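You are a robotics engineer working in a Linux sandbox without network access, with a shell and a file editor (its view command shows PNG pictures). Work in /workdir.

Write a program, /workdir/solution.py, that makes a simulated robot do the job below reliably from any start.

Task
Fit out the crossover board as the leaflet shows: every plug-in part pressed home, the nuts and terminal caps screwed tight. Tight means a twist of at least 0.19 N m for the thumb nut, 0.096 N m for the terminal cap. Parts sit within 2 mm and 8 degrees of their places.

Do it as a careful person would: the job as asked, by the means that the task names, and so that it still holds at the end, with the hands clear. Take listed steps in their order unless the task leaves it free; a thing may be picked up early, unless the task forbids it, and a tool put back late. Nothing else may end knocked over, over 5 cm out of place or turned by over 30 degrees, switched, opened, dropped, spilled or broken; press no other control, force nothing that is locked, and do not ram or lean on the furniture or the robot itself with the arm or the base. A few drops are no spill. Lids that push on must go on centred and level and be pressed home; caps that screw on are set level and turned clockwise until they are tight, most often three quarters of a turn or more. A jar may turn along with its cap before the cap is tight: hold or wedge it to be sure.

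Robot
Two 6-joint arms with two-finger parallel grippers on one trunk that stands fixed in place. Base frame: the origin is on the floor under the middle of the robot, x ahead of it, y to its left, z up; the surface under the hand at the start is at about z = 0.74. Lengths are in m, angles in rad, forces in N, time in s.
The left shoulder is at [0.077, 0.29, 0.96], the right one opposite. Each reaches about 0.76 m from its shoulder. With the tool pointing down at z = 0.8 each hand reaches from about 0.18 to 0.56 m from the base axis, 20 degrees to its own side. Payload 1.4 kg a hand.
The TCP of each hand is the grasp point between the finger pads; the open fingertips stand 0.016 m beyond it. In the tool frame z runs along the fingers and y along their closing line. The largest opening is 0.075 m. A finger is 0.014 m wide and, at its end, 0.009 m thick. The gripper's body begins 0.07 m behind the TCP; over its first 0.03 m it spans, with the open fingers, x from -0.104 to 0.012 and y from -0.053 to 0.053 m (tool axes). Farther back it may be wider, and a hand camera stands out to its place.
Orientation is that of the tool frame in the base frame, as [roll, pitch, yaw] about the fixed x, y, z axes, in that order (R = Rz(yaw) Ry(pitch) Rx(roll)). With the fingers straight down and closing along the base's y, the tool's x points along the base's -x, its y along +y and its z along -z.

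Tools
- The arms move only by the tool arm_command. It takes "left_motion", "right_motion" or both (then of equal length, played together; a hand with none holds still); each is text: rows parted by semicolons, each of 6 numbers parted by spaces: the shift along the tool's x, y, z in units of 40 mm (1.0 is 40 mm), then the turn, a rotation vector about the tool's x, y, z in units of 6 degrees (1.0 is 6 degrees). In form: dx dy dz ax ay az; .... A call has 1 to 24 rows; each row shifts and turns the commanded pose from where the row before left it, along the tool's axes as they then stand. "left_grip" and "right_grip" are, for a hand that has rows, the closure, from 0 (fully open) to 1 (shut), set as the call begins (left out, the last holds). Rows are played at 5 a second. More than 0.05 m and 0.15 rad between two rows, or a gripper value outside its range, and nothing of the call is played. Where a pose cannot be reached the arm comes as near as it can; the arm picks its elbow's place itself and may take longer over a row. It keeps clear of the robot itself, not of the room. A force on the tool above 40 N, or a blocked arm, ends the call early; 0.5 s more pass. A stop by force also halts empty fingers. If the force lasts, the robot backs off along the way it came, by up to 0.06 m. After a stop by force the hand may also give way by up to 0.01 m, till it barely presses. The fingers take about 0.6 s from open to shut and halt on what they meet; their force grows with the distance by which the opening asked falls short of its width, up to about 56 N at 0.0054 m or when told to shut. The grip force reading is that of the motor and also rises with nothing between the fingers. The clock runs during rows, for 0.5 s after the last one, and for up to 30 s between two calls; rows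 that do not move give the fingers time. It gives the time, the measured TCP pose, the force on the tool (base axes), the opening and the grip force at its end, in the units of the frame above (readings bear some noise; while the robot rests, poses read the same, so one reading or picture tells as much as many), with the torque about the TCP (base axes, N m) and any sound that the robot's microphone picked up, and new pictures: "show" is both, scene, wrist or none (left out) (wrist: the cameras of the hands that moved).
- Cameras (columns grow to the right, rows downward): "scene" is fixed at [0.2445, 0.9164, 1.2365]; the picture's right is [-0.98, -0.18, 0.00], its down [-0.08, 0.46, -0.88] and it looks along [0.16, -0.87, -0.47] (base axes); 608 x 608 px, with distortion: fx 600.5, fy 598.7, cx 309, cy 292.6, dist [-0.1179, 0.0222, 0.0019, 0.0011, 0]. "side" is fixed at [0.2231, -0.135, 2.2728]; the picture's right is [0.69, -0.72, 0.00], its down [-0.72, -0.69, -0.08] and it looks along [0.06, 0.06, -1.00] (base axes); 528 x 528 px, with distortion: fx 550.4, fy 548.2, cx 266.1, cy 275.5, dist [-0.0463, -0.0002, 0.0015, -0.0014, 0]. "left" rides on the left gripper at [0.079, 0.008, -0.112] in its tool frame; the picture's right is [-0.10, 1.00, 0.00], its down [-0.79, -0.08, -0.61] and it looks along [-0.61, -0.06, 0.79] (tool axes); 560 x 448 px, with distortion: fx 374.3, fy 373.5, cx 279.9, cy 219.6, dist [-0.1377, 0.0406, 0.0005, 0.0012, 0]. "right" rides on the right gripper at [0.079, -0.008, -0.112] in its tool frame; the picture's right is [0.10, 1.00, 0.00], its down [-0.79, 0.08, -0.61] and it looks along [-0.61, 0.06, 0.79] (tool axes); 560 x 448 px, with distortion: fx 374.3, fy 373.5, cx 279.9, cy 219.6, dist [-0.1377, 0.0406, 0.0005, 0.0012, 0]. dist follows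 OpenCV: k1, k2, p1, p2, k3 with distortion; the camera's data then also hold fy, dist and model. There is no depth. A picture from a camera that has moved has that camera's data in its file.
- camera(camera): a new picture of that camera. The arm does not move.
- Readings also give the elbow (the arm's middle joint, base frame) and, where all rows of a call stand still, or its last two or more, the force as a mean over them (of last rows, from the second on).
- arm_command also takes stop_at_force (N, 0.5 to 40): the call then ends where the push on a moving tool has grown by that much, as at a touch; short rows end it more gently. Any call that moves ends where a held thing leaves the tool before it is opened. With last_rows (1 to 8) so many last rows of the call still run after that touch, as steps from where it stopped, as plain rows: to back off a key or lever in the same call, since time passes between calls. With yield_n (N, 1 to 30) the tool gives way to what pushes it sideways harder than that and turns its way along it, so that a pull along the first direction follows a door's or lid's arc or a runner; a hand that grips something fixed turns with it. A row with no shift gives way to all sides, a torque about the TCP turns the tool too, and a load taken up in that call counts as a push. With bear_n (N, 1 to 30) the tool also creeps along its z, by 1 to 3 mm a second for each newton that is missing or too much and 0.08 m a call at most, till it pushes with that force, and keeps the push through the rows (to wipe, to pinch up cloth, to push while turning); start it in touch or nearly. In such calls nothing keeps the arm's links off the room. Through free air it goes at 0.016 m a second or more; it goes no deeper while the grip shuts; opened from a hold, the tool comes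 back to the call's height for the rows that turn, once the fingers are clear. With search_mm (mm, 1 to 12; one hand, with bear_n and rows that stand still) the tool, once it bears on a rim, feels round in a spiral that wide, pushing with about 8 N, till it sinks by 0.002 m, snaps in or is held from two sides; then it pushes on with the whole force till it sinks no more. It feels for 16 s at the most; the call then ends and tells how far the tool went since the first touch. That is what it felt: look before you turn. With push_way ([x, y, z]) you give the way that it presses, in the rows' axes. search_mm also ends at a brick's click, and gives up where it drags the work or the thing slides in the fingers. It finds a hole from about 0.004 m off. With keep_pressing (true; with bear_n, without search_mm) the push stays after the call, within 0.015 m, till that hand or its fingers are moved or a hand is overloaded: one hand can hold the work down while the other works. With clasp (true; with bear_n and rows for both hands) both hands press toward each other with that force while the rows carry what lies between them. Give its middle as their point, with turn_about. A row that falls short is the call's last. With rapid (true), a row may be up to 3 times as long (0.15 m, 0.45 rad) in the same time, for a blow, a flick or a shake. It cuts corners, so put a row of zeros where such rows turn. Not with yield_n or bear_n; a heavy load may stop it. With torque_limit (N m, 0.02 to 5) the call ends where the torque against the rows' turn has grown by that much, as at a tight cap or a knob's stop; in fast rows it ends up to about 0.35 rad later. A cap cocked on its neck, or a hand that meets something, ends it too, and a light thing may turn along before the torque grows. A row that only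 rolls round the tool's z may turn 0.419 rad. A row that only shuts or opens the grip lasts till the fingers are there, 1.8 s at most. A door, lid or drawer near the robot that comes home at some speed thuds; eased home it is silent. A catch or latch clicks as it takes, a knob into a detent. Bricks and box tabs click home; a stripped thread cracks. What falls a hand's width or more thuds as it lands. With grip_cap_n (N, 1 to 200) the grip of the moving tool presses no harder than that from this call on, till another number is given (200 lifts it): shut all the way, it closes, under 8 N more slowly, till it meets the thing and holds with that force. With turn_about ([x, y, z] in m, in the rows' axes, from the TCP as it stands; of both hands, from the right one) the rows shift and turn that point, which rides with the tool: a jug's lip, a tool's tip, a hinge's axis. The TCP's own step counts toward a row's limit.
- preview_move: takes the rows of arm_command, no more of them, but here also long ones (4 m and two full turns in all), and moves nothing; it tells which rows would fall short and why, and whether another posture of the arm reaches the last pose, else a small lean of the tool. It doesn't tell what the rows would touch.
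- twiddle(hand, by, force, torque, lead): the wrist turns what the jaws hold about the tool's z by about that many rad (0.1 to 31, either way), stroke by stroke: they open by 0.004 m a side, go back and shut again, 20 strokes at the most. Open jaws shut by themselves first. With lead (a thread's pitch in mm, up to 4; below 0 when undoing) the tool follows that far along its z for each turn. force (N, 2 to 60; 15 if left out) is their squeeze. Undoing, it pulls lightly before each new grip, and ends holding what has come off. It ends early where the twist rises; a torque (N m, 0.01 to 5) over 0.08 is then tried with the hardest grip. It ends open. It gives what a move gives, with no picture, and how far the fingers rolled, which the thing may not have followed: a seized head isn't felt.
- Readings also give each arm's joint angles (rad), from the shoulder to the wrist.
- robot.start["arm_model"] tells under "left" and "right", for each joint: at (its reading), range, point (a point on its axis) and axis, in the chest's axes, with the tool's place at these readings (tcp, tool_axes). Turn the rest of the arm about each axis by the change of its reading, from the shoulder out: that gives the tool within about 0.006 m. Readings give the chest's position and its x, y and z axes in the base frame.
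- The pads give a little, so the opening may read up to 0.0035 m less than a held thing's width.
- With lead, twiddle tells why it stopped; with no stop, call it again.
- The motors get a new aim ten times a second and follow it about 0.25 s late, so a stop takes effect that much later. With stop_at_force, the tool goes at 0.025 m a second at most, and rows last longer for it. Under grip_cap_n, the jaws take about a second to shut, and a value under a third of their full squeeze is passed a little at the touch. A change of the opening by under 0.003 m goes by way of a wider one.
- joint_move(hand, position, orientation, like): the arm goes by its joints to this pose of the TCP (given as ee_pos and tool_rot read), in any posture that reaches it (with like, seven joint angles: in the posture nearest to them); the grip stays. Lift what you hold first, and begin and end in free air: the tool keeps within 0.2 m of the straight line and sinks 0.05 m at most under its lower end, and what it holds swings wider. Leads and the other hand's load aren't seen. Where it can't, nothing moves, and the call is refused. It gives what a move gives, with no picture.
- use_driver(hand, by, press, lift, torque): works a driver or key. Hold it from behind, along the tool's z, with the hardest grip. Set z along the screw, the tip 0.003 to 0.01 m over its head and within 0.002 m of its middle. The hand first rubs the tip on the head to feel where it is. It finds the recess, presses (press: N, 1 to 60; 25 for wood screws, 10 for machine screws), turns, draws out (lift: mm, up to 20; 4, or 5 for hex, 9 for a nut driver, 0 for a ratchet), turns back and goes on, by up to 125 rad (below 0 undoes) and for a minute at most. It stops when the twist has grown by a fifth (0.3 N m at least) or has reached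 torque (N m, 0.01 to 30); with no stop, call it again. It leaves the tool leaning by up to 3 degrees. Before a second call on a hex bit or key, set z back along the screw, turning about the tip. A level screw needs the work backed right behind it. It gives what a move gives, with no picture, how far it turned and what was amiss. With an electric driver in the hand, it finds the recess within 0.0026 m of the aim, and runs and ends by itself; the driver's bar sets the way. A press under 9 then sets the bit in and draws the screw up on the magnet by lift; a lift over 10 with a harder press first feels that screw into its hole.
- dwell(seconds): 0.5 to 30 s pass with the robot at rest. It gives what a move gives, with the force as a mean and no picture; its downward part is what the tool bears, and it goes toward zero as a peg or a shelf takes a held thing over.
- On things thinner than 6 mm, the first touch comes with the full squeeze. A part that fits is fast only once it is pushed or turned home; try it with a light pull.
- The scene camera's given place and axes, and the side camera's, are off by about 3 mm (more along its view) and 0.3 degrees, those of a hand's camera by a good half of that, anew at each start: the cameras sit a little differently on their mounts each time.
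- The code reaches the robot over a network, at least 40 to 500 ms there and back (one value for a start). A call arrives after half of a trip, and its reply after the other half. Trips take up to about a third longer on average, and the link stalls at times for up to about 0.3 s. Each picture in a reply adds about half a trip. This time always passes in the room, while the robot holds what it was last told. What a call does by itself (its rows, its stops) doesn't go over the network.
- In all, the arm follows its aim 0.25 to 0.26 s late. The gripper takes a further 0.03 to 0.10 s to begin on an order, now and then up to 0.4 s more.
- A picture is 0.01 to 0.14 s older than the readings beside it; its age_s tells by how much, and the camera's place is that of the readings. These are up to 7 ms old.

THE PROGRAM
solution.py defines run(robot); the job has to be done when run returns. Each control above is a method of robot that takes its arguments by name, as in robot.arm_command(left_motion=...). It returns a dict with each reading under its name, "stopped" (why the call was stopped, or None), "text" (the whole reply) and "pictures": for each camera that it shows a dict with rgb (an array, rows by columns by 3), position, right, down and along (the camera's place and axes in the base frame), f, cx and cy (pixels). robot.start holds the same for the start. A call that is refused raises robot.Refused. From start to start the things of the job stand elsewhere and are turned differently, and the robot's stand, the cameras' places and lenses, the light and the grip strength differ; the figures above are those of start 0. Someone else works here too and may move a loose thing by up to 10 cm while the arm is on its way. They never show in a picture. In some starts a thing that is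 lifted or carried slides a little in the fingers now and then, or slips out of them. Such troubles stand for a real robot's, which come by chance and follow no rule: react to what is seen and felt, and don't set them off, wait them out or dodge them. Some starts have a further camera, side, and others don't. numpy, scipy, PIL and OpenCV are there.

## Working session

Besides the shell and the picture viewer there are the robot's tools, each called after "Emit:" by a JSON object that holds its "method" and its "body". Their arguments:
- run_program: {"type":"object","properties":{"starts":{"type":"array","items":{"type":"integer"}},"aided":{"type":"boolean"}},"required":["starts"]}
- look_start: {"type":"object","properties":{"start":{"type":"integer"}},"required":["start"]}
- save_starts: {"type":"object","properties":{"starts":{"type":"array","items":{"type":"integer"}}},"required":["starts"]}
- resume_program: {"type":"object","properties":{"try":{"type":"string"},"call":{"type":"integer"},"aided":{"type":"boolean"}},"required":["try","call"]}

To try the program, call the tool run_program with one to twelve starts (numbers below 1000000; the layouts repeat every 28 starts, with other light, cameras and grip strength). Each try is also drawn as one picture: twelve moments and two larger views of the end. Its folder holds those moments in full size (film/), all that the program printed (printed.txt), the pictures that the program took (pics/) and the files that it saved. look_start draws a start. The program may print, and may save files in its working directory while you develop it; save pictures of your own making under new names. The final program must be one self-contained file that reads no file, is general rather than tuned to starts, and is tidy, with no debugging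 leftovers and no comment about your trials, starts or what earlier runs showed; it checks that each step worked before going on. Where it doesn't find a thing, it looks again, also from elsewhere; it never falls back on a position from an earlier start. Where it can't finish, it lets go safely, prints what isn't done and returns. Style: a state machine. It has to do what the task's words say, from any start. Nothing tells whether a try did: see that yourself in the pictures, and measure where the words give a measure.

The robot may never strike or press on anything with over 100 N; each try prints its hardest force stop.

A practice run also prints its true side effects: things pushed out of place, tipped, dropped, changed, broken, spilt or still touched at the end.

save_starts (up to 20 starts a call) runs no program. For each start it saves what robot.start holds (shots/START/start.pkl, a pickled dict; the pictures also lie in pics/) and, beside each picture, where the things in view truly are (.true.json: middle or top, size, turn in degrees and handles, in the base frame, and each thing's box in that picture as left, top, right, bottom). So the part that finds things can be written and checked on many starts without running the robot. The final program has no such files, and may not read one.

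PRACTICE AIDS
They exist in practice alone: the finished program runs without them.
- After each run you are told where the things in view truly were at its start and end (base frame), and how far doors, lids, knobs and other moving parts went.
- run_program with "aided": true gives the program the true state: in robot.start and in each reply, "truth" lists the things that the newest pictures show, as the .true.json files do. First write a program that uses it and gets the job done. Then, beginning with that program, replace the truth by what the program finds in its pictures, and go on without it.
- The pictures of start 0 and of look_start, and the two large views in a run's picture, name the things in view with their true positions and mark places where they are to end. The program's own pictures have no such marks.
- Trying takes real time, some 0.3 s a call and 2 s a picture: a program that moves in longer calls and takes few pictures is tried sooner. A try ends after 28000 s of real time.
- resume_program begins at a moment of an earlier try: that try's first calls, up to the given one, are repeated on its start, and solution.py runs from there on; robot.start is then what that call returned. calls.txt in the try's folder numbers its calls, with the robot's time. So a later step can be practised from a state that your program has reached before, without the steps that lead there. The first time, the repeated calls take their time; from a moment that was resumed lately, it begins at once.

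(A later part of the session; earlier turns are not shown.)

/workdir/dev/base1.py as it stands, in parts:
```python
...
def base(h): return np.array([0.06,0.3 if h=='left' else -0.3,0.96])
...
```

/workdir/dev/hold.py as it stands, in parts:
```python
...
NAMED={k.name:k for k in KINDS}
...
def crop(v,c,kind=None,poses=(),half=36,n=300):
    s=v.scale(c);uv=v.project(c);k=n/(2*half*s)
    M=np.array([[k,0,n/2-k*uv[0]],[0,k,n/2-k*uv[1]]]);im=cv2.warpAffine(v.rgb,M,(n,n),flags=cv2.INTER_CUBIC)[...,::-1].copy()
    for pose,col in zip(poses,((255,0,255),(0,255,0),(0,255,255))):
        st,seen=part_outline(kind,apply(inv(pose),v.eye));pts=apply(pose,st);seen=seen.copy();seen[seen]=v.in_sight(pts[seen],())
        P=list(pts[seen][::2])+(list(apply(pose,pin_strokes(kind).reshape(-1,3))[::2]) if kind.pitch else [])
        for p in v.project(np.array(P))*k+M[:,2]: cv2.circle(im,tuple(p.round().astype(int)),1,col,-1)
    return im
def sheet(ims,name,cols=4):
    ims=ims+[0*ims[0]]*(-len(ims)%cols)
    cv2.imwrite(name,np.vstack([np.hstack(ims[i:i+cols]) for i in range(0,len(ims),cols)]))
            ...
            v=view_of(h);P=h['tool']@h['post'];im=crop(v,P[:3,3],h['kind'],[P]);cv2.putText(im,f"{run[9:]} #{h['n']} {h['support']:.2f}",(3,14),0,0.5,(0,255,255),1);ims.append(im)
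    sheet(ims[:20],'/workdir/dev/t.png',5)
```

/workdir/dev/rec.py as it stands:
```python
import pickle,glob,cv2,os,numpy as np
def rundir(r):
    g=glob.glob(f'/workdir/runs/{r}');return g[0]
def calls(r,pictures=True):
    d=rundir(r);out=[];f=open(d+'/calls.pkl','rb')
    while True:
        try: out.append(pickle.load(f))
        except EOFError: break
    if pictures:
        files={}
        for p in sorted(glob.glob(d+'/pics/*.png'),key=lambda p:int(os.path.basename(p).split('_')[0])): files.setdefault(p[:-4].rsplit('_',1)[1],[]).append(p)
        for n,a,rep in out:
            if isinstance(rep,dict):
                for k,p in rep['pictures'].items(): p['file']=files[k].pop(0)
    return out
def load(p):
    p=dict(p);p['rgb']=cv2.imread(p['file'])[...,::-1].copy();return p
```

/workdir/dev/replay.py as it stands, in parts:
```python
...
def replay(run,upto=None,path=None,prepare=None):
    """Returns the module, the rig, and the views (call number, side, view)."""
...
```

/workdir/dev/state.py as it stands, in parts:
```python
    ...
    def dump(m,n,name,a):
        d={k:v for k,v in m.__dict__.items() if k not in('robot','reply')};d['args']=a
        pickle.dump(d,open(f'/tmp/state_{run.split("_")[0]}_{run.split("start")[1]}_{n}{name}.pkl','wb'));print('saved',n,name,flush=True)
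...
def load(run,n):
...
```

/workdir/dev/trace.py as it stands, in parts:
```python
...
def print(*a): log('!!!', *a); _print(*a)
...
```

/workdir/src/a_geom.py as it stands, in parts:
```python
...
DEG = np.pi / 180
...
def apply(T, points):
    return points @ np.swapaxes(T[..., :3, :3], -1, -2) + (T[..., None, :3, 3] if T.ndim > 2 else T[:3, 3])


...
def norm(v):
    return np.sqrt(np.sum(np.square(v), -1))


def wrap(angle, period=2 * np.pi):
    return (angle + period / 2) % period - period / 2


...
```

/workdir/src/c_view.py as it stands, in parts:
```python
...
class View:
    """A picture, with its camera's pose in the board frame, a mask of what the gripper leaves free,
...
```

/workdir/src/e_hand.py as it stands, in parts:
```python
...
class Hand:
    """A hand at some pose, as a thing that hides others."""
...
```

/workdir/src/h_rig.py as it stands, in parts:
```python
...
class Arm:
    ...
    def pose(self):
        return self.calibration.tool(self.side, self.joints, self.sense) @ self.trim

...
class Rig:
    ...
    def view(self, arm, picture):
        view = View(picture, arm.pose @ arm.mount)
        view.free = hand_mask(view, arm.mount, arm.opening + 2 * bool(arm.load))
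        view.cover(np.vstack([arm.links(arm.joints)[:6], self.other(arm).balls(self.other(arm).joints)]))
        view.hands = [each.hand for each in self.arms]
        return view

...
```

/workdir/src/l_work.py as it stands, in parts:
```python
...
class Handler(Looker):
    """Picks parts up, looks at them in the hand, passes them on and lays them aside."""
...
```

```bash
cd /workdir; for s in 2 14 ; do echo == $s; awk '/LOCATE can/{f=1} f' runs/027_start$s/log.txt | cut -c1-140 | grep -v "^    refit" | head -60; done
```

```text
== 2
#187 t497 cpu13 LOCATE can capacitor
    anchor #187 left [-1.0, -15.0, 12.0, 5.0, -3.0, 3.0]
    short #190 left 7.1 [-2.0, 2.0, 1.0, 7.0, -4.0, 2.0]
    measure can capacitor 2 True [108.9, 309.7, -6.0] up [-0.88, 0.47, 0.0] score 1.45 rough 
    measure can capacitor 3 True [109.0, 309.1, -5.7] up [-0.96, 0.28, -0.01] score 1.41  
#191 t507 cpu14 PICK 
    pick left closing [-0.03, -0.06, 1.0] z [0.81, -0.59, -0.01] at [-6.2, 8.5, -3.7] down -0.94
    took #197 left [22.0, 41.4] 38.9
      hold TRUE [-10.1, 6.1, 1.8] yaw -1 tilt 90 vs 90
#198 t521 cpu15 SET_DOWN 
      hold TRUE [-7.8, 2.4, 2.5] yaw -1 tilt 91 vs 90
    release left off [-57.9, 93.3, -28.8] tool x [-0.99, 0.03, -0.1] z [0.1, -0.02, -0.99]
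    laid [-119.9, 208.3, -6.8]
#203 t532 cpu18 LOCATE can capacitor
    measure can capacitor 2 True [-111.2, 208.9, -6.8] up [-0.81, 0.59, -0.01] score 1.55 rough 
    measure can capacitor 3 True [-111.2, 209.1, -6.6] up [-0.31, 0.95, -0.01] score 1.55  
#206 t539 cpu19 PICK 
    pick left closing [-0.95, -0.31, 0.0] z [0.31, -0.95, 0.01] at [-2.5, 7.8, -6.1] down -1.0
    took #213 left [22.0, 22.0] 20.3
      hold TRUE [-6.8, 3.0, 2.9] yaw 11 tilt 91 vs 96
#214 t550 cpu20 EXAMINE 
      hold TRUE [-5.4, 7.8, 1.9] yaw -2 tilt 137 vs 139
      hold TRUE [-2.7, 8.9, -0.3] yaw -5 tilt 157 vs 155
    examined [0.2, -0.8, -0.4, 0.3, -0.4, 4.6]
#220 t559 cpu20 DECIDE 
    pass closing [-0.17, 0.98, 0.0] z [0.2, 0.04, -0.98] at [-0.3, -0.1, 20.7]
    short #222 right 7.8 [2.0, -4.0, -15.0, 11.0, 5.0, -1.0]
      hold TRUE [-6.1, 6.1, 3.9] yaw 3 tilt 52 vs 56
    settle #226 [-0.1, 0.1, 2.1]
    settle #231 [0.7, -0.7, 3.2]
    took #232 right [22.0, 22.0] 20.1
      hold TRUE [-4.1, 5.1, 0.5] yaw 4 tilt 53 vs 51
#234 t579 cpu20 DECIDE 
#234 t579 cpu21 FIT 
      hold TRUE [-1.7, 4.6, 1.1] yaw 3 tilt 5 vs 2
    hover right learned True trim [-0.2, -0.3, 0.0, 0.1, 0.1, 0.0] tool z [0.3, 0.06, -0.95]
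    touch #237 aim [0.0, 0.0, 0.0] got [-1.7, -1.0, -0.3] z 5.6 TRUE [-2.5, 4.5, 1.3] yaw 3 tilt 6 vs 0
    #238 ['heard: snap'] 
      press True [-0.9, -2.9, -1.1] z -0.8 TRUE [-3.2, 6.3, 1.7] yaw 3 tilt 6 vs 0
    release right off [-1.2, -3.0, -0.8] tool x [-0.93, -0.14, -0.34] z [0.33, 0.07, -0.94]
    seen can ca True 1 0.65 0.64 [0.3, -0.2, -0.8] h 0.0 TRUE [-2.3, 3.4, 1.1] yaw 1 tilt 1 vs 0
#242 t593 cpu21 REVIEW 
#242 t593 cpu21 FINISH 
end 243 597.0 20.787933621 341 MB
== 14
#198 t528 cpu26 LOCATE can capacitor
    anchor #198 left [3.0, -7.0, -8.0, 3.0, -1.0, 6.0]
    measure can capacitor 2 True [172.9, 275.0, -7.2] up [-0.98, 0.21, -0.01] score 1.5 rough 
    measure can capacitor 3 True [172.5, 275.4, -6.9] up [-0.98, 0.18, -0.03] score 1.6  
#202 t536 cpu27 PICK 
    pick left closing [-0.18, -0.98, 0.0] z [0.98, -0.18, -0.06] at [-9.8, 1.8, 6.6] down -1.0
    took #210 left [22.0, 22.0] 20.0
      hold TRUE [-7.9, 7.9, 0.6] yaw 3 tilt 89 vs 95
#211 t553 cpu28 EXAMINE 
      hold TRUE [0.3, 8.9, -1.4] yaw 38 tilt 105 vs 104
      hold TRUE [1.6, 8.2, -0.7] yaw -61 tilt 103 vs 103
    examined [-0.1, 0.5, 0.1, -11.9, -0.5, 136.8]
#215 t563 cpu28 DECIDE 
    pass closing [-0.87, -0.5, 0.0] z [-0.1, 0.18, -0.98] at [0.2, -0.3, 20.7]
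      hold TRUE [-1.1, 9.7, 0.7] yaw 2 tilt 54 vs 53
    took #228 right [22.0, 22.0] 20.4
      hold TRUE [-1.2, 6.3, 0.7] yaw -2 tilt 53 vs 51
#230 t588 cpu29 DECIDE 
#230 t588 cpu30 FIT 
      hold TRUE [-0.3, 5.5, 0.2] yaw -1 tilt 2 vs 0
    hover right learned True trim [0.1, 0.1, -0.1, -0.0, 0.2, 0.1] tool z [-0.12, 0.16, -0.98]
    touch #233 aim [0.0, 0.0, 0.0] got [-0.7, 0.9, 0.5] z 5.0 TRUE [-0.4, 4.5, 0.6] yaw -1 tilt 2 vs 0
    #234 ['heard: snap'] 
      press True [-0.3, 1.4, 1.1] z -2.3 TRUE [-0.8, 5.1, 1.0] yaw -1 tilt 2 vs 1
    release right off [-0.1, 1.4, -2.1] tool x [0.5, -0.84, -0.21] z [-0.14, 0.17, -0.98]
    seen can ca True 1 0.79 0.57 [0.2, 0.4, -0.2] h 0.0 TRUE [-1.1, 6.4, -1.3] yaw 1 tilt 1 vs 0
#238 t604 cpu30 REVIEW 
#238 t604 cpu30 FINISH 
end 239 609.2 29.695659706 341 MB
```

```bash
cd /workdir; cat dev/replay.py dev/state.py; ls runs/027_start5 | head -20; ls runs/027_start5/pics | wc -l; du -sh runs; df -h /workdir | tail -1
```

```text
import sys,os,importlib.util,tempfile
sys.path.insert(0,'/workdir/dev')
from rec import calls,load
import numpy as np
class Done(BaseException): pass
class Replay:
    class Refused(Exception): pass
    def __init__(s,run,upto=None):
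        s.C=calls(run);s.n=0;s.upto=upto or len(s.C)-1;s.start=s.full(0)
    def full(s,n):
        r=dict(s.C[n][2]);r['pictures']={k:load(p) for k,p in r['pictures'].items()};return r
    def __getattr__(s,name):
        def call(**a):
            if s.n>=s.upto: raise Done()
            s.n+=1
            if s.C[s.n][0]!=name: print('DIVERGED at',s.n,s.C[s.n][0],name);raise Done()
            if isinstance(s.C[s.n][2],str): raise s.Refused(s.C[s.n][2])
            return s.full(s.n)
        return call
def module(path):
    spec=importlib.util.spec_from_file_location('sol',path);S=importlib.util.module_from_spec(spec);sys.modules['sol']=S;spec.loader.exec_module(S);return S
def replay(run,upto=None,path=None,prepare=None):
    """Returns the module, the rig, and the views (call number, side, view)."""
    d=f'/workdir/runs/{run}';S=module(path or d+'/solution.py');R=Replay(run,upto);rigs=[];views=[]
    init,view=S.Rig.__init__,S.Rig.view
    def init2(self,*a): rigs.append(self);init(self,*a)
    def view2(self,arm,p): v=view(self,arm,p);v.file=p['file'];views.append((R.n,arm.side,v));return v
    S.Rig.__init__,S.Rig.view=init2,view2
    if prepare: prepare(S,R)
    here=os.getcwd();os.makedirs('/tmp/replay',exist_ok=True);os.chdir('/tmp/replay')
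    try: S.run(R)
    except Done: pass
    os.chdir(here);return S,rigs[0],views
"""Replay a run and pickle the rig's state (at calls, or on entering methods) so it can be loaded under the current sources."""
import sys,pickle,io,copy
sys.path[:0]=['/workdir/dev','/workdir/src']
def save(run,uptos,methods=()):
    import replay as RP
    def prepare(S,R):
        def hook(cls,name,always):
            old=getattr(cls,name)
            def new(self,*a,**k):
                if always or R.n in uptos: dump(self,R.n,name*always,a if always else ())
                return old(self,*a,**k)
            setattr(cls,name,new)
        hook(S.Rig,'call',False);hook(S.Mover,'picture',False)
        for name in methods: hook(S.Fitter,name,True)
    def dump(m,n,name,a):
        d={k:v for k,v in m.__dict__.items() if k not in('robot','reply')};d['args']=a
        pickle.dump(d,open(f'/tmp/state_{run.split("_")[0]}_{run.split("start")[1]}_{n}{name}.pkl','wb'));print('saved',n,name,flush=True)
    RP.replay(run,max(uptos),prepare=prepare)
def load(run,n):
    import n_main as N, replay as RP,os
    class U(pickle.Unpickler):
        def find_class(s,mod,name): return getattr(N,name) if mod=='sol' else super().find_class(mod,name)
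    f=f'/tmp/state_{run.split("_")[0]}_{run.split("start")[1]}_{n}.pkl'
    d=U(open(f if os.path.exists(f) else f'/tmp/state_{run[:3]}_{n}.pkl','rb')).load()
    m=N.Fitter.__new__(N.Fitter);m.__dict__.update(d);m.robot=RP.Replay(run) if os.path.exists(f'/workdir/runs/{run}/pics') else None
    def fix(x):
        if isinstance(x,N.Place): return next(q for q in N.PLACES if (q.x,q.y,q.z)==(x.x,x.y,x.z))
        if isinstance(x,N.Kind): return next(k for k in N.KINDS if k.name==x.name)
        if isinstance(x,N.Part): x.kind=fix(x.kind);x.place=fix(x.place)
        return x
    for p in m.parts+m.spares: fix(p)
    m.args=[fix(a) for a in d.get('args',())]
    return m
if __name__=='__main__': save(sys.argv[1],[int(a) for a in sys.argv[2:] if a.isdigit()],[a for a in sys.argv[2:] if not a.isdigit()])
calls.pkl
calls.txt
film
film.png
holds.pkl
log.txt
pics
printed.txt
solution.py
210
323M	runs
/dev/vda        252G  2.1G   80G   3% /
```

```bash
cd /workdir; cat > dev/canset.py <<'E'
"""Replays runs and keeps every refit of a held part: python canset.py KIND RUN..."""
import sys,pickle;sys.path[:0]=['/workdir/dev']
import replay as RP,numpy as np
def collect(run,word):
    out=[]
    def prepare(S,R):
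        old=S.Handler.refit
        def refit(m,kind,view,pose,spread,solids=()):
            res=old(m,kind,view,pose,spread,solids);arm=m.holder
            if word in kind.name and arm:
                own=np.linalg.norm(view.eye-(arm.pose@arm.mount)[:3,3])<3
                T=R.C[R.n][2].get('truth') or [];base=m.calibration.arms['base']
                T=sorted([t for t in T if t['name']==kind.name],key=lambda t:np.linalg.norm(S.apply(base,1000*np.array(t['centre']))-pose[:3,3]))
                out.append(dict(run=run,n=R.n,kind=kind.name,file=view.file,lens=dict(f=view.focal[0],fy=view.focal[1],cx=view.centre[0],cy=view.centre[1],dist=view.dist),view=view.pose,free=np.packbits(view.free),hands=[(h.pose,h.opening) for h in view.hands],
                  prior=pose,spread=spread,post=res[0],support=res[1],tool=arm.pose,side=arm.side,opening=arm.opening,own=own,truth=T[0] if T else None,base=base,caller=sys._getframe(2).f_code.co_name))
            return res
        S.Handler.refit=refit
    def late(S,R):
        prepare(S,R)
    RP.replay(run,prepare=late)
    return out
if __name__=='__main__':
    for run in sys.argv[2:]:
        out=collect(run,sys.argv[1]);pickle.dump(out,open(f'/tmp/set_{sys.argv[1]}_{run}.pkl','wb'));print(run,len(out),flush=True)
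E
ls runs/025_start0/pics | wc -l; (python dev/canset.py can 027_start23 027_start5 027_start2 > /tmp/a.txt 2>&1 &  python dev/canset.py can 027_start26 027_start3 027_start14 >/tmp/b.txt 2>&1; wait); cat /tmp/a.txt /tmp/b.txt | tail -30
```

```text
8
FIT: a move was stopped in row 10 (right hand): the held thing left the tool; the commanded pose is now the measured one
DECIDE: the fingers have missed the can capacitor
DECIDE: the fingers have missed the can capacitor
FIT: the can capacitor does not go in
027_start23 32
FIT: the can capacitor does not go in
FIT: the can capacitor does not go in
027_start5 21
027_start2 11
FIT: the can capacitor does not go in
027_start26 18
PICK: the fingers have met something
FIT: the can capacitor does not go in
027_start3 16
027_start14 9
```

```bash
cd /workdir; cat > dev/cs.py <<'E'
import sys,glob,pickle;sys.path[:0]=['/workdir/dev','/workdir/src']
from hold import *
def entries(word='can',runs='*'):
    out=[]
    for f in sorted(glob.glob(f'/tmp/set_{word}_{runs}.pkl')): out+=pickle.load(open(f,'rb'))
    for e in out: e['kind']=NAMED[e['kind']]
    return out
def view(e):
    v=View(dict(e['lens'],rgb=cv2.imread(e['file'])[...,::-1]),e['view']);v.free=np.unpackbits(e['free']).reshape(v.rgb.shape[:2]);v.hands=[Hand(*h) for h in e['hands']];return v
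def label(im,t): cv2.putText(im,t,(3,14),0,0.5,(0,255,255),1);return im
def errors(e,pose):
    t=e['truth'];base=e['base']
    yaw=wrap(t['yaw']+np.arctan2(base[1,0],base[0,0])/DEG-np.arctan2(pose[1,1],pose[0,1])/DEG,180)
    return yaw,t['tilt'],np.arccos(np.clip(pose[2,2],-1,1))/DEG
if __name__=='__main__':
    E=[e for e in entries() if e['caller']=='examine' and not e['own']]
    print(len(E))
    k=int(sys.argv[1])
    sheet([label(crop(view(e),e['post'][:3,3],e['kind'],[],30,380),f"{e['run'][9:]} #{e['n']} {e['support']:.2f}") for e in E[k:k+12]],'/workdir/dev/t.png',4)
E
python dev/cs.py 0
```

```text
0Traceback (most recent call last):
  File "/workdir/dev/cs.py", line 19, in <module>
    sheet([label(crop(view(e),e['post'][:3,3],e['kind'],[],30,380),f"{e['run'][9:]} #{e['n']} {e['support']:.2f}") for e in E[k:k+12]],'/workdir/dev/t.png',4)
    ~~~~~^^^^^^^^^^^^^^^^^^^^^^^^^^^^^^^^^^^^^^^^^^^^^^^^^^^^^^^^^^^^^^^^^^^^^^^^^^^^^^^^^^^^^^^^^^^^^^^^^^^^^^^^^^^^^^^^^^^^^^^^^^^^^^^^^^^^^^^^^^^^^^^^^^^^^
  File "/workdir/dev/hold.py", line 27, in sheet
    ims=ims+[0*ims[0]]*(-len(ims)%cols)
               ~~~^^^
IndexError: list index out of range
```

View /workdir/dev/t.png

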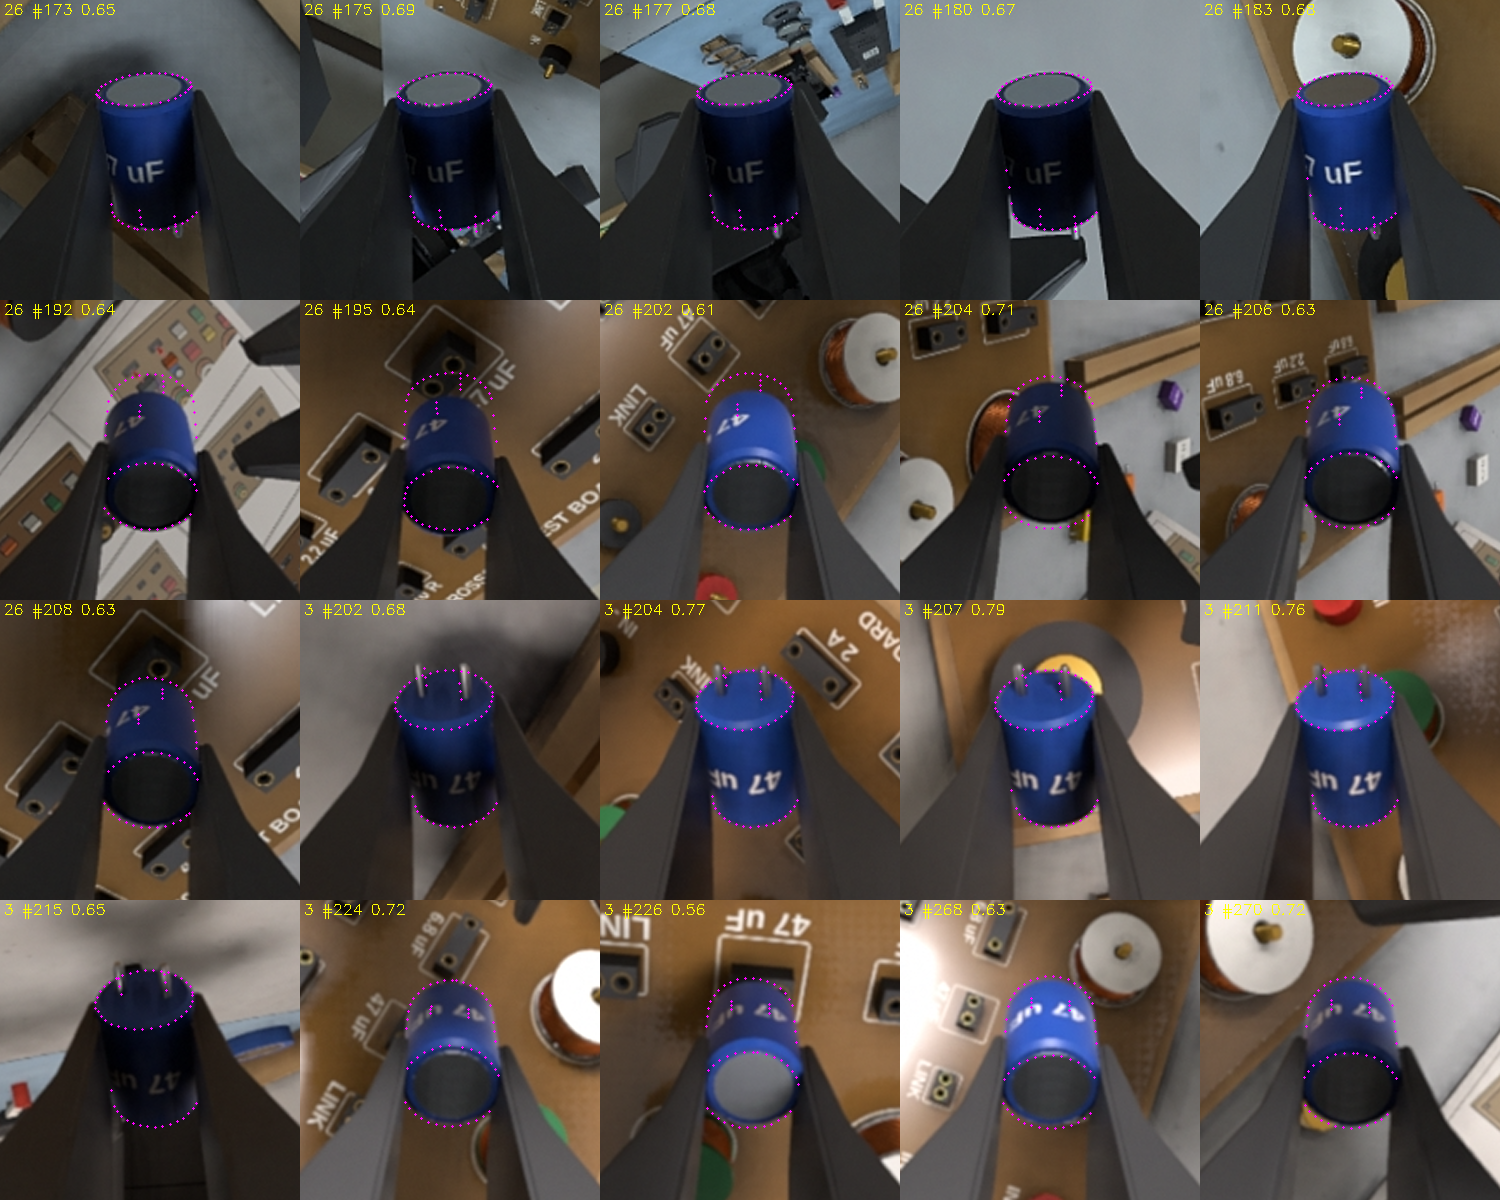

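```bash
cd /workdir; sed -i "s/if e\['caller'\]=='examine' and not e\['own'\]/if not e['own'] and e['spread'].shape==(6,6) and np.linalg.norm(e['spread'][0])>2/" dev/cs.py; python dev/cs.py 0
```

```text
33
```

View /workdir/dev/t.png

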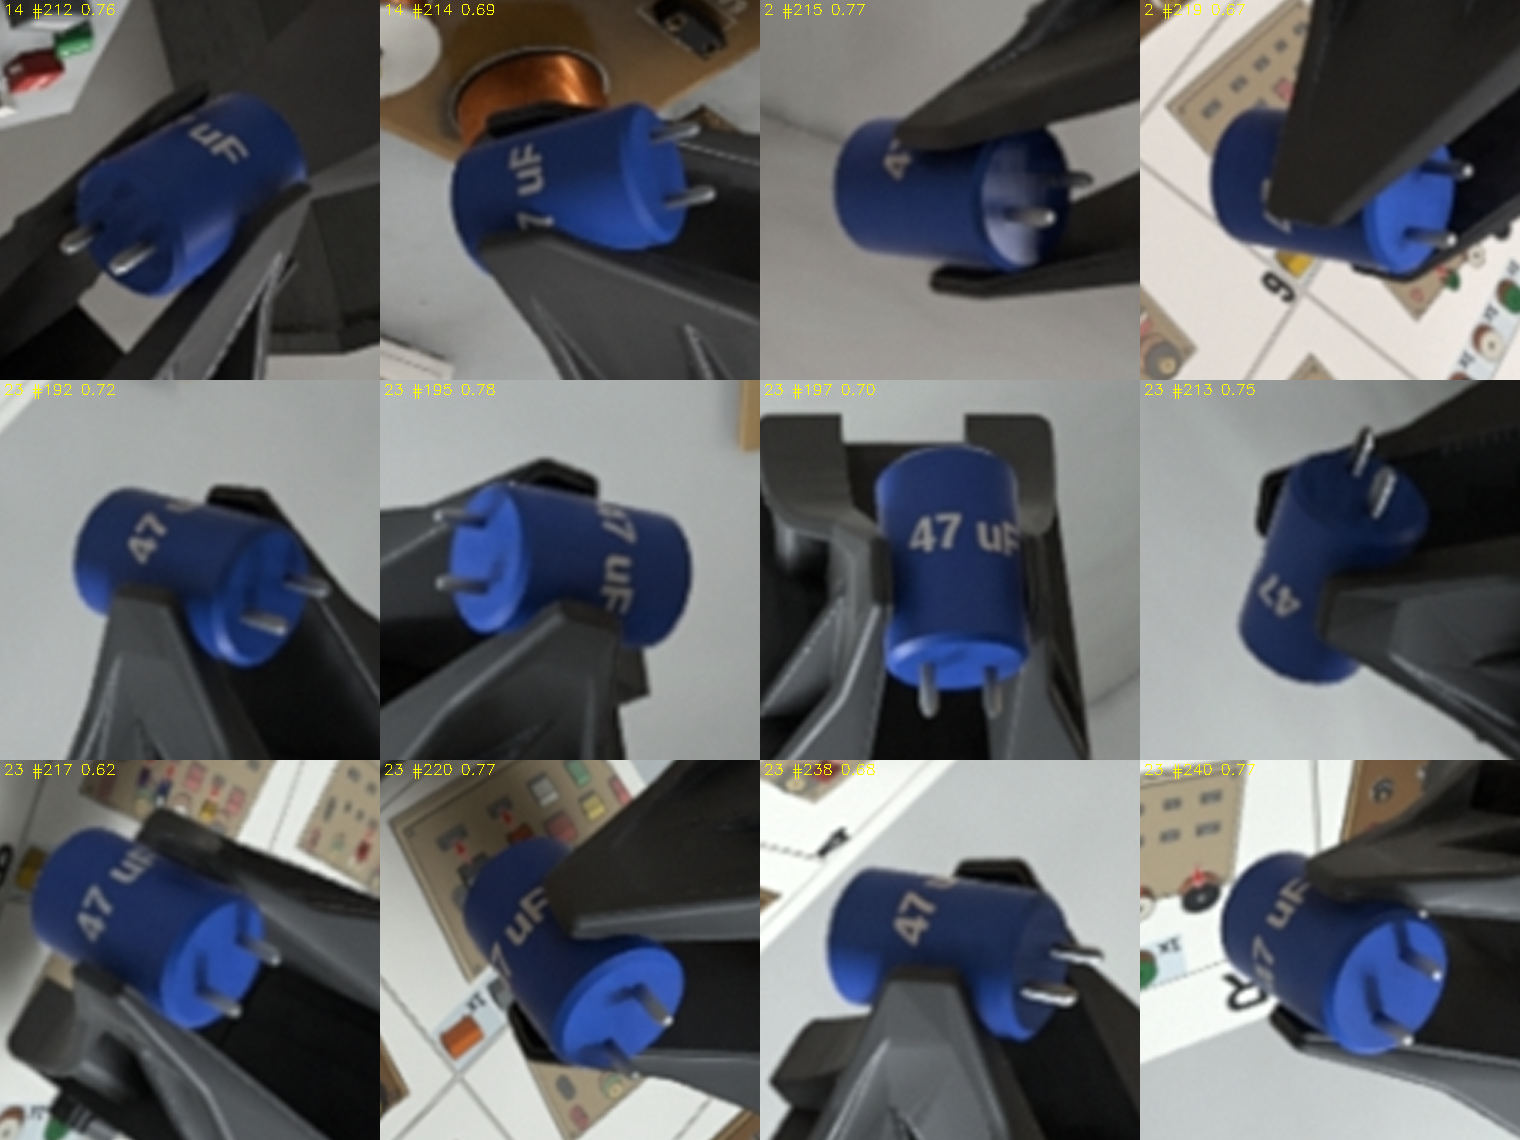

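```bash
cd /workdir; cat > dev/t63.py <<'E'
import sys;sys.path[:0]=['/workdir/dev','/workdir/src']
from rec import calls
import numpy as np
C=[c for c in calls(sys.argv[1]) if isinstance(c[2],dict)]
for k in range(int(sys.argv[2]),int(sys.argv[3])):
    n,a,r=C[k]
    if n=='camera': continue
    t=[t for t in r.get('truth',[]) if sys.argv[4] in t['name']]
    t=t[0] if t else {}
    f=lambda v,n=0:np.round(np.array(v),n).tolist()
    print(k,n[:4],'L',f(np.array(r['left_ee_pos'])*1e3),round(r['left_grip_width']*1e3,1),f(r['left_wrist_force']),'R',f(np.array(r['right_ee_pos'])*1e3),round(r['right_grip_width']*1e3,1),f(r['right_wrist_force']),t.get('centre'),t.get('yaw'),t.get('tilt'),{x:round(v,2) for x,v in a.items() if 'grip' in x},list(r['pictures']))
E
python dev/t63.py 027_start23 198 212 can; python dev/t63.py 027_start23 224 236 can;  awk '/LOCATE can/{f=1} f' runs/027_start26/log.txt | cut -c1-140 | head -48 | tail -32
```

```text
199 arm_ L [404.0, 127.0, 957.0] 20.4 [-0.0, 0.0, 1.0] R [359.0, -136.0, 877.0] 30.8 [0.0, 0.0, 1.0] [0.399, 0.123, 0.96] -47.0 119 {'right_grip': 0.59} []
200 arm_ L [404.0, 127.0, 957.0] 20.4 [-0.0, -1.0, 0.0] R [362.0, -159.0, 895.0] 30.8 [-2.0, 1.0, 0.0] [0.399, 0.123, 0.96] -47.0 119 {'right_grip': 0.59} []
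201 arm_ L [361.0, -96.0, 838.0] 20.4 [0.0, 1.0, 0.0] R [362.0, -159.0, 895.0] 30.8 [-1.0, 1.0, -0.0] [0.36, -0.103, 0.838] -158.0 50 {} ['left']
203 arm_ L [361.0, -96.0, 838.0] 20.4 [0.0, 0.0, 1.0] R [358.0, -133.0, 866.0] 30.8 [0.0, -0.0, 0.0] [0.36, -0.103, 0.838] -158.0 50 {} []
204 arm_ L [361.0, -96.0, 838.0] 20.4 [0.0, 1.0, -0.0] R [359.0, -131.0, 866.0] 30.8 [-1.0, 0.0, -0.0] [0.36, -0.103, 0.838] -158.0 50 {} []
205 arm_ L [361.0, -96.0, 838.0] 20.4 [-0.0, 0.0, 0.0] R [359.0, -126.0, 858.0] 30.7 [-0.0, -1.0, 1.0] [0.36, -0.103, 0.838] -158.0 50 {} []
206 arm_ L [361.0, -96.0, 838.0] 20.4 [-0.0, 0.0, 1.0] R [359.0, -126.0, 858.0] 30.8 [-0.0, -1.0, 0.0] [0.36, -0.103, 0.838] -158.0 50 {} []
207 arm_ L [362.0, -95.0, 838.0] 20.4 [0.0, 1.0, 1.0] R [360.0, -124.0, 858.0] 30.8 [-0.0, -2.0, 0.0] [0.361, -0.102, 0.837] -158.0 50 {} []
208 arm_ L [362.0, -95.0, 837.0] 20.0 [-0.0, 0.0, 1.0] R [360.0, -124.0, 858.0] 24.1 [-0.0, -1.0, -1.0] [0.361, -0.102, 0.837] -158.0 51 {'right_grip': 1.0, 'grip_cap_n': 200} []
209 dwel L [362.0, -95.0, 837.0] 20.0 [-0.0, 1.0, 1.0] R [360.0, -124.0, 858.0] 24.1 [-1.0, -1.0, 0.0] [0.361, -0.102, 0.837] -158.0 51 {} []
210 arm_ L [362.0, -95.0, 837.0] 20.0 [1.0, -0.0, 0.0] R [361.0, -126.0, 858.0] 30.8 [-1.0, 1.0, 1.0] [0.361, -0.102, 0.837] -158.0 51 {'right_grip': 0.59, 'grip_cap_n': 200} []
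211 arm_ L [362.0, -95.0, 837.0] 20.0 [1.0, -0.0, 1.0] R [359.0, -153.0, 883.0] 30.8 [0.0, 1.0, -1.0] [0.361, -0.102, 0.837] -158.0 51 {} []
224 arm_ L [385.0, -115.0, 828.0] 20.0 [-1.0, 2.0, 1.0] R [387.0, -178.0, 881.0] 30.7 [-0.0, -0.0, -0.0] [0.384, -0.123, 0.828] -147.0 50 {} ['left']
226 arm_ L [385.0, -115.0, 828.0] 20.0 [-1.0, 2.0, 1.0] R [385.0, -152.0, 858.0] 30.7 [0.0, -1.0, -0.0] [0.384, -0.123, 0.828] -147.0 50 {} []
227 arm_ L [385.0, -116.0, 828.0] 20.0 [-1.0, 1.0, 0.0] R [385.0, -152.0, 858.0] 30.7 [1.0, -1.0, 0.0] [0.384, -0.123, 0.828] -147.0 50 {} []
228 arm_ L [385.0, -116.0, 828.0] 20.0 [-1.0, 1.0, 1.0] R [385.0, -150.0, 857.0] 30.7 [2.0, -2.0, 0.0] [0.384, -0.123, 0.828] -147.0 50 {} []
229 arm_ L [385.0, -116.0, 828.0] 20.0 [-2.0, 1.0, 0.0] R [385.0, -150.0, 857.0] 30.7 [1.0, -2.0, -1.0] [0.384, -0.123, 0.828] -147.0 50 {} []
230 arm_ L [386.0, -115.0, 828.0] 20.0 [-1.0, 1.0, 0.0] R [383.0, -145.0, 848.0] 30.7 [-1.0, -1.0, 1.0] [0.384, -0.123, 0.828] -147.0 50 {} []
231 arm_ L [386.0, -115.0, 828.0] 20.0 [-1.0, 2.0, 0.0] R [384.0, -145.0, 849.0] 30.7 [-1.0, -2.0, -2.0] [0.384, -0.123, 0.828] -147.0 50 {} []
232 arm_ L [386.0, -115.0, 828.0] 20.0 [-1.0, 1.0, 1.0] R [384.0, -145.0, 849.0] 30.7 [-1.0, -1.0, -0.0] [0.385, -0.123, 0.828] -147.0 50 {} []
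233 arm_ L [386.0, -115.0, 828.0] 20.0 [-0.0, 2.0, 1.0] R [385.0, -144.0, 848.0] 30.7 [-1.0, 0.0, 0.0] [0.385, -0.122, 0.827] -147.0 50 {} []
234 arm_ L [386.0, -115.0, 828.0] 20.0 [-0.0, 1.0, 1.0] R [386.0, -144.0, 848.0] 24.1 [-0.0, -1.0, -0.0] [0.385, -0.122, 0.828] -147.0 51 {'right_grip': 1.0, 'grip_cap_n': 200} []
235 dwel L [386.0, -115.0, 828.0] 19.9 [-1.0, 1.0, 0.0] R [386.0, -144.0, 848.0] 24.1 [1.0, -1.0, -1.0] [0.386, -0.122, 0.828] -147.0 51 {} []
      hold TRUE [-1.3, -3.7, 2.0] yaw 6 tilt 139 vs 143
    refit #179 0.78 [1.2, 1.7, -0.4, -2.6, 2.7, 0.0]
    refit #180 0.67 [-0.6, 0.1, 0.0, -0.6, 1.0, 0.0]
      hold TRUE [-6.4, -6.5, 1.4] yaw 6 tilt 162 vs 164
    examined [-1.7, -0.4, -0.5, 0.8, 1.0, 173.7]
#180 t486 cpu17 DECIDE 
    pass closing [-0.87, -0.5, 0.0] z [0.0, 0.0, -1.0] at [0.0, 0.0, 21.3]
    refit #183 0.68 [-0.0, -0.0, -0.1, -0.1, 0.1, -0.0]
      hold TRUE [-1.8, -4.3, 2.3] yaw -1 tilt 63 vs 68
    refit #183 0.71 [-3.2, -2.9, 0.1, -2.4, -1.7, -0.8]
    took #190 right [22.0, 22.0] 19.9
    refit #192 0.64 [0.7, -0.4, -0.6, -9.3, -7.1, -2.7]
      hold TRUE [1.7, -5.7, 0.6] yaw -11 tilt 64 vs 62
#192 t504 cpu18 DECIDE 
#192 t504 cpu19 FIT 
    refit #195 0.64 [0.5, -1.5, -0.6, -1.3, -3.5, 0.1]
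      hold TRUE [-3.9, -0.7, 1.1] yaw -1 tilt 14 vs 4
    hover right learned True trim [-0.3, 0.2, -0.0, -0.0, 0.1, 0.1] tool z [-0.13, 0.17, -0.98]
    touch #196 aim [0.0, 0.0, 0.0] got [0.6, -2.7, -0.1] z 6.1 TRUE [-3.4, -1.4, 1.4] yaw -2 tilt 17 vs 0
    touch #197 aim [-0.2, 1.5, 1.7] got [-1.8, -2.4, 1.9] z 1.0 TRUE [-3.9, -0.7, 1.5] yaw -2 tilt 17 vs 1
!!! FIT: the can capacitor does not go in
#197 t518 cpu19 RECOVER 
#199 t521 cpu19 EXAMINE 
    refit #201 0.62 [-1.2, 2.0, -2.1, -0.9, 0.3, -0.0]
    refit #202 0.61 [-0.4, 1.2, 0.5, 1.5, 1.1, -0.1]
      hold TRUE [-0.4, -6.0, -1.5] yaw -0 tilt 38 vs 50
    refit #203 0.48 [-0.0, 0.8, 0.4, 2.5, 1.8, -0.1]
    refit #204 0.71 [-2.0, 2.6, -0.7, 4.2, 4.7, 2.2]
      hold TRUE [-2.1, -5.8, 0.0] yaw -10 tilt 56 vs 58
    refit #205 0.7 [1.0, -1.1, 1.0, 5.3, 2.4, -0.0]
    refit #206 0.63 [-0.3, 0.9, -1.5, 2.0, 0.9, -0.0]
      hold TRUE [-2.9, -6.5, 1.3] yaw -8 tilt 59 vs 60
```

```bash
cd /workdir; cat > dev/t64.py <<'E'
from cs import *
E=entries()
pick=[('26',173),('26',183),('3',211),('3',226),('3',268),('5',194),('14',211),('23',191)]
ims=[]
for r,n in pick:
    e=next(e for e in E if e['run'][9:]==r and e['n']==n and e['own'])
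    ims.append(label(crop(view(e),e['post'][:3,3],e['kind'],[],22,400),f"{r} #{n}"))
sheet(ims,'/workdir/dev/t.png',4)
E
cd dev; python t64.py
```

```text
(no output)
```

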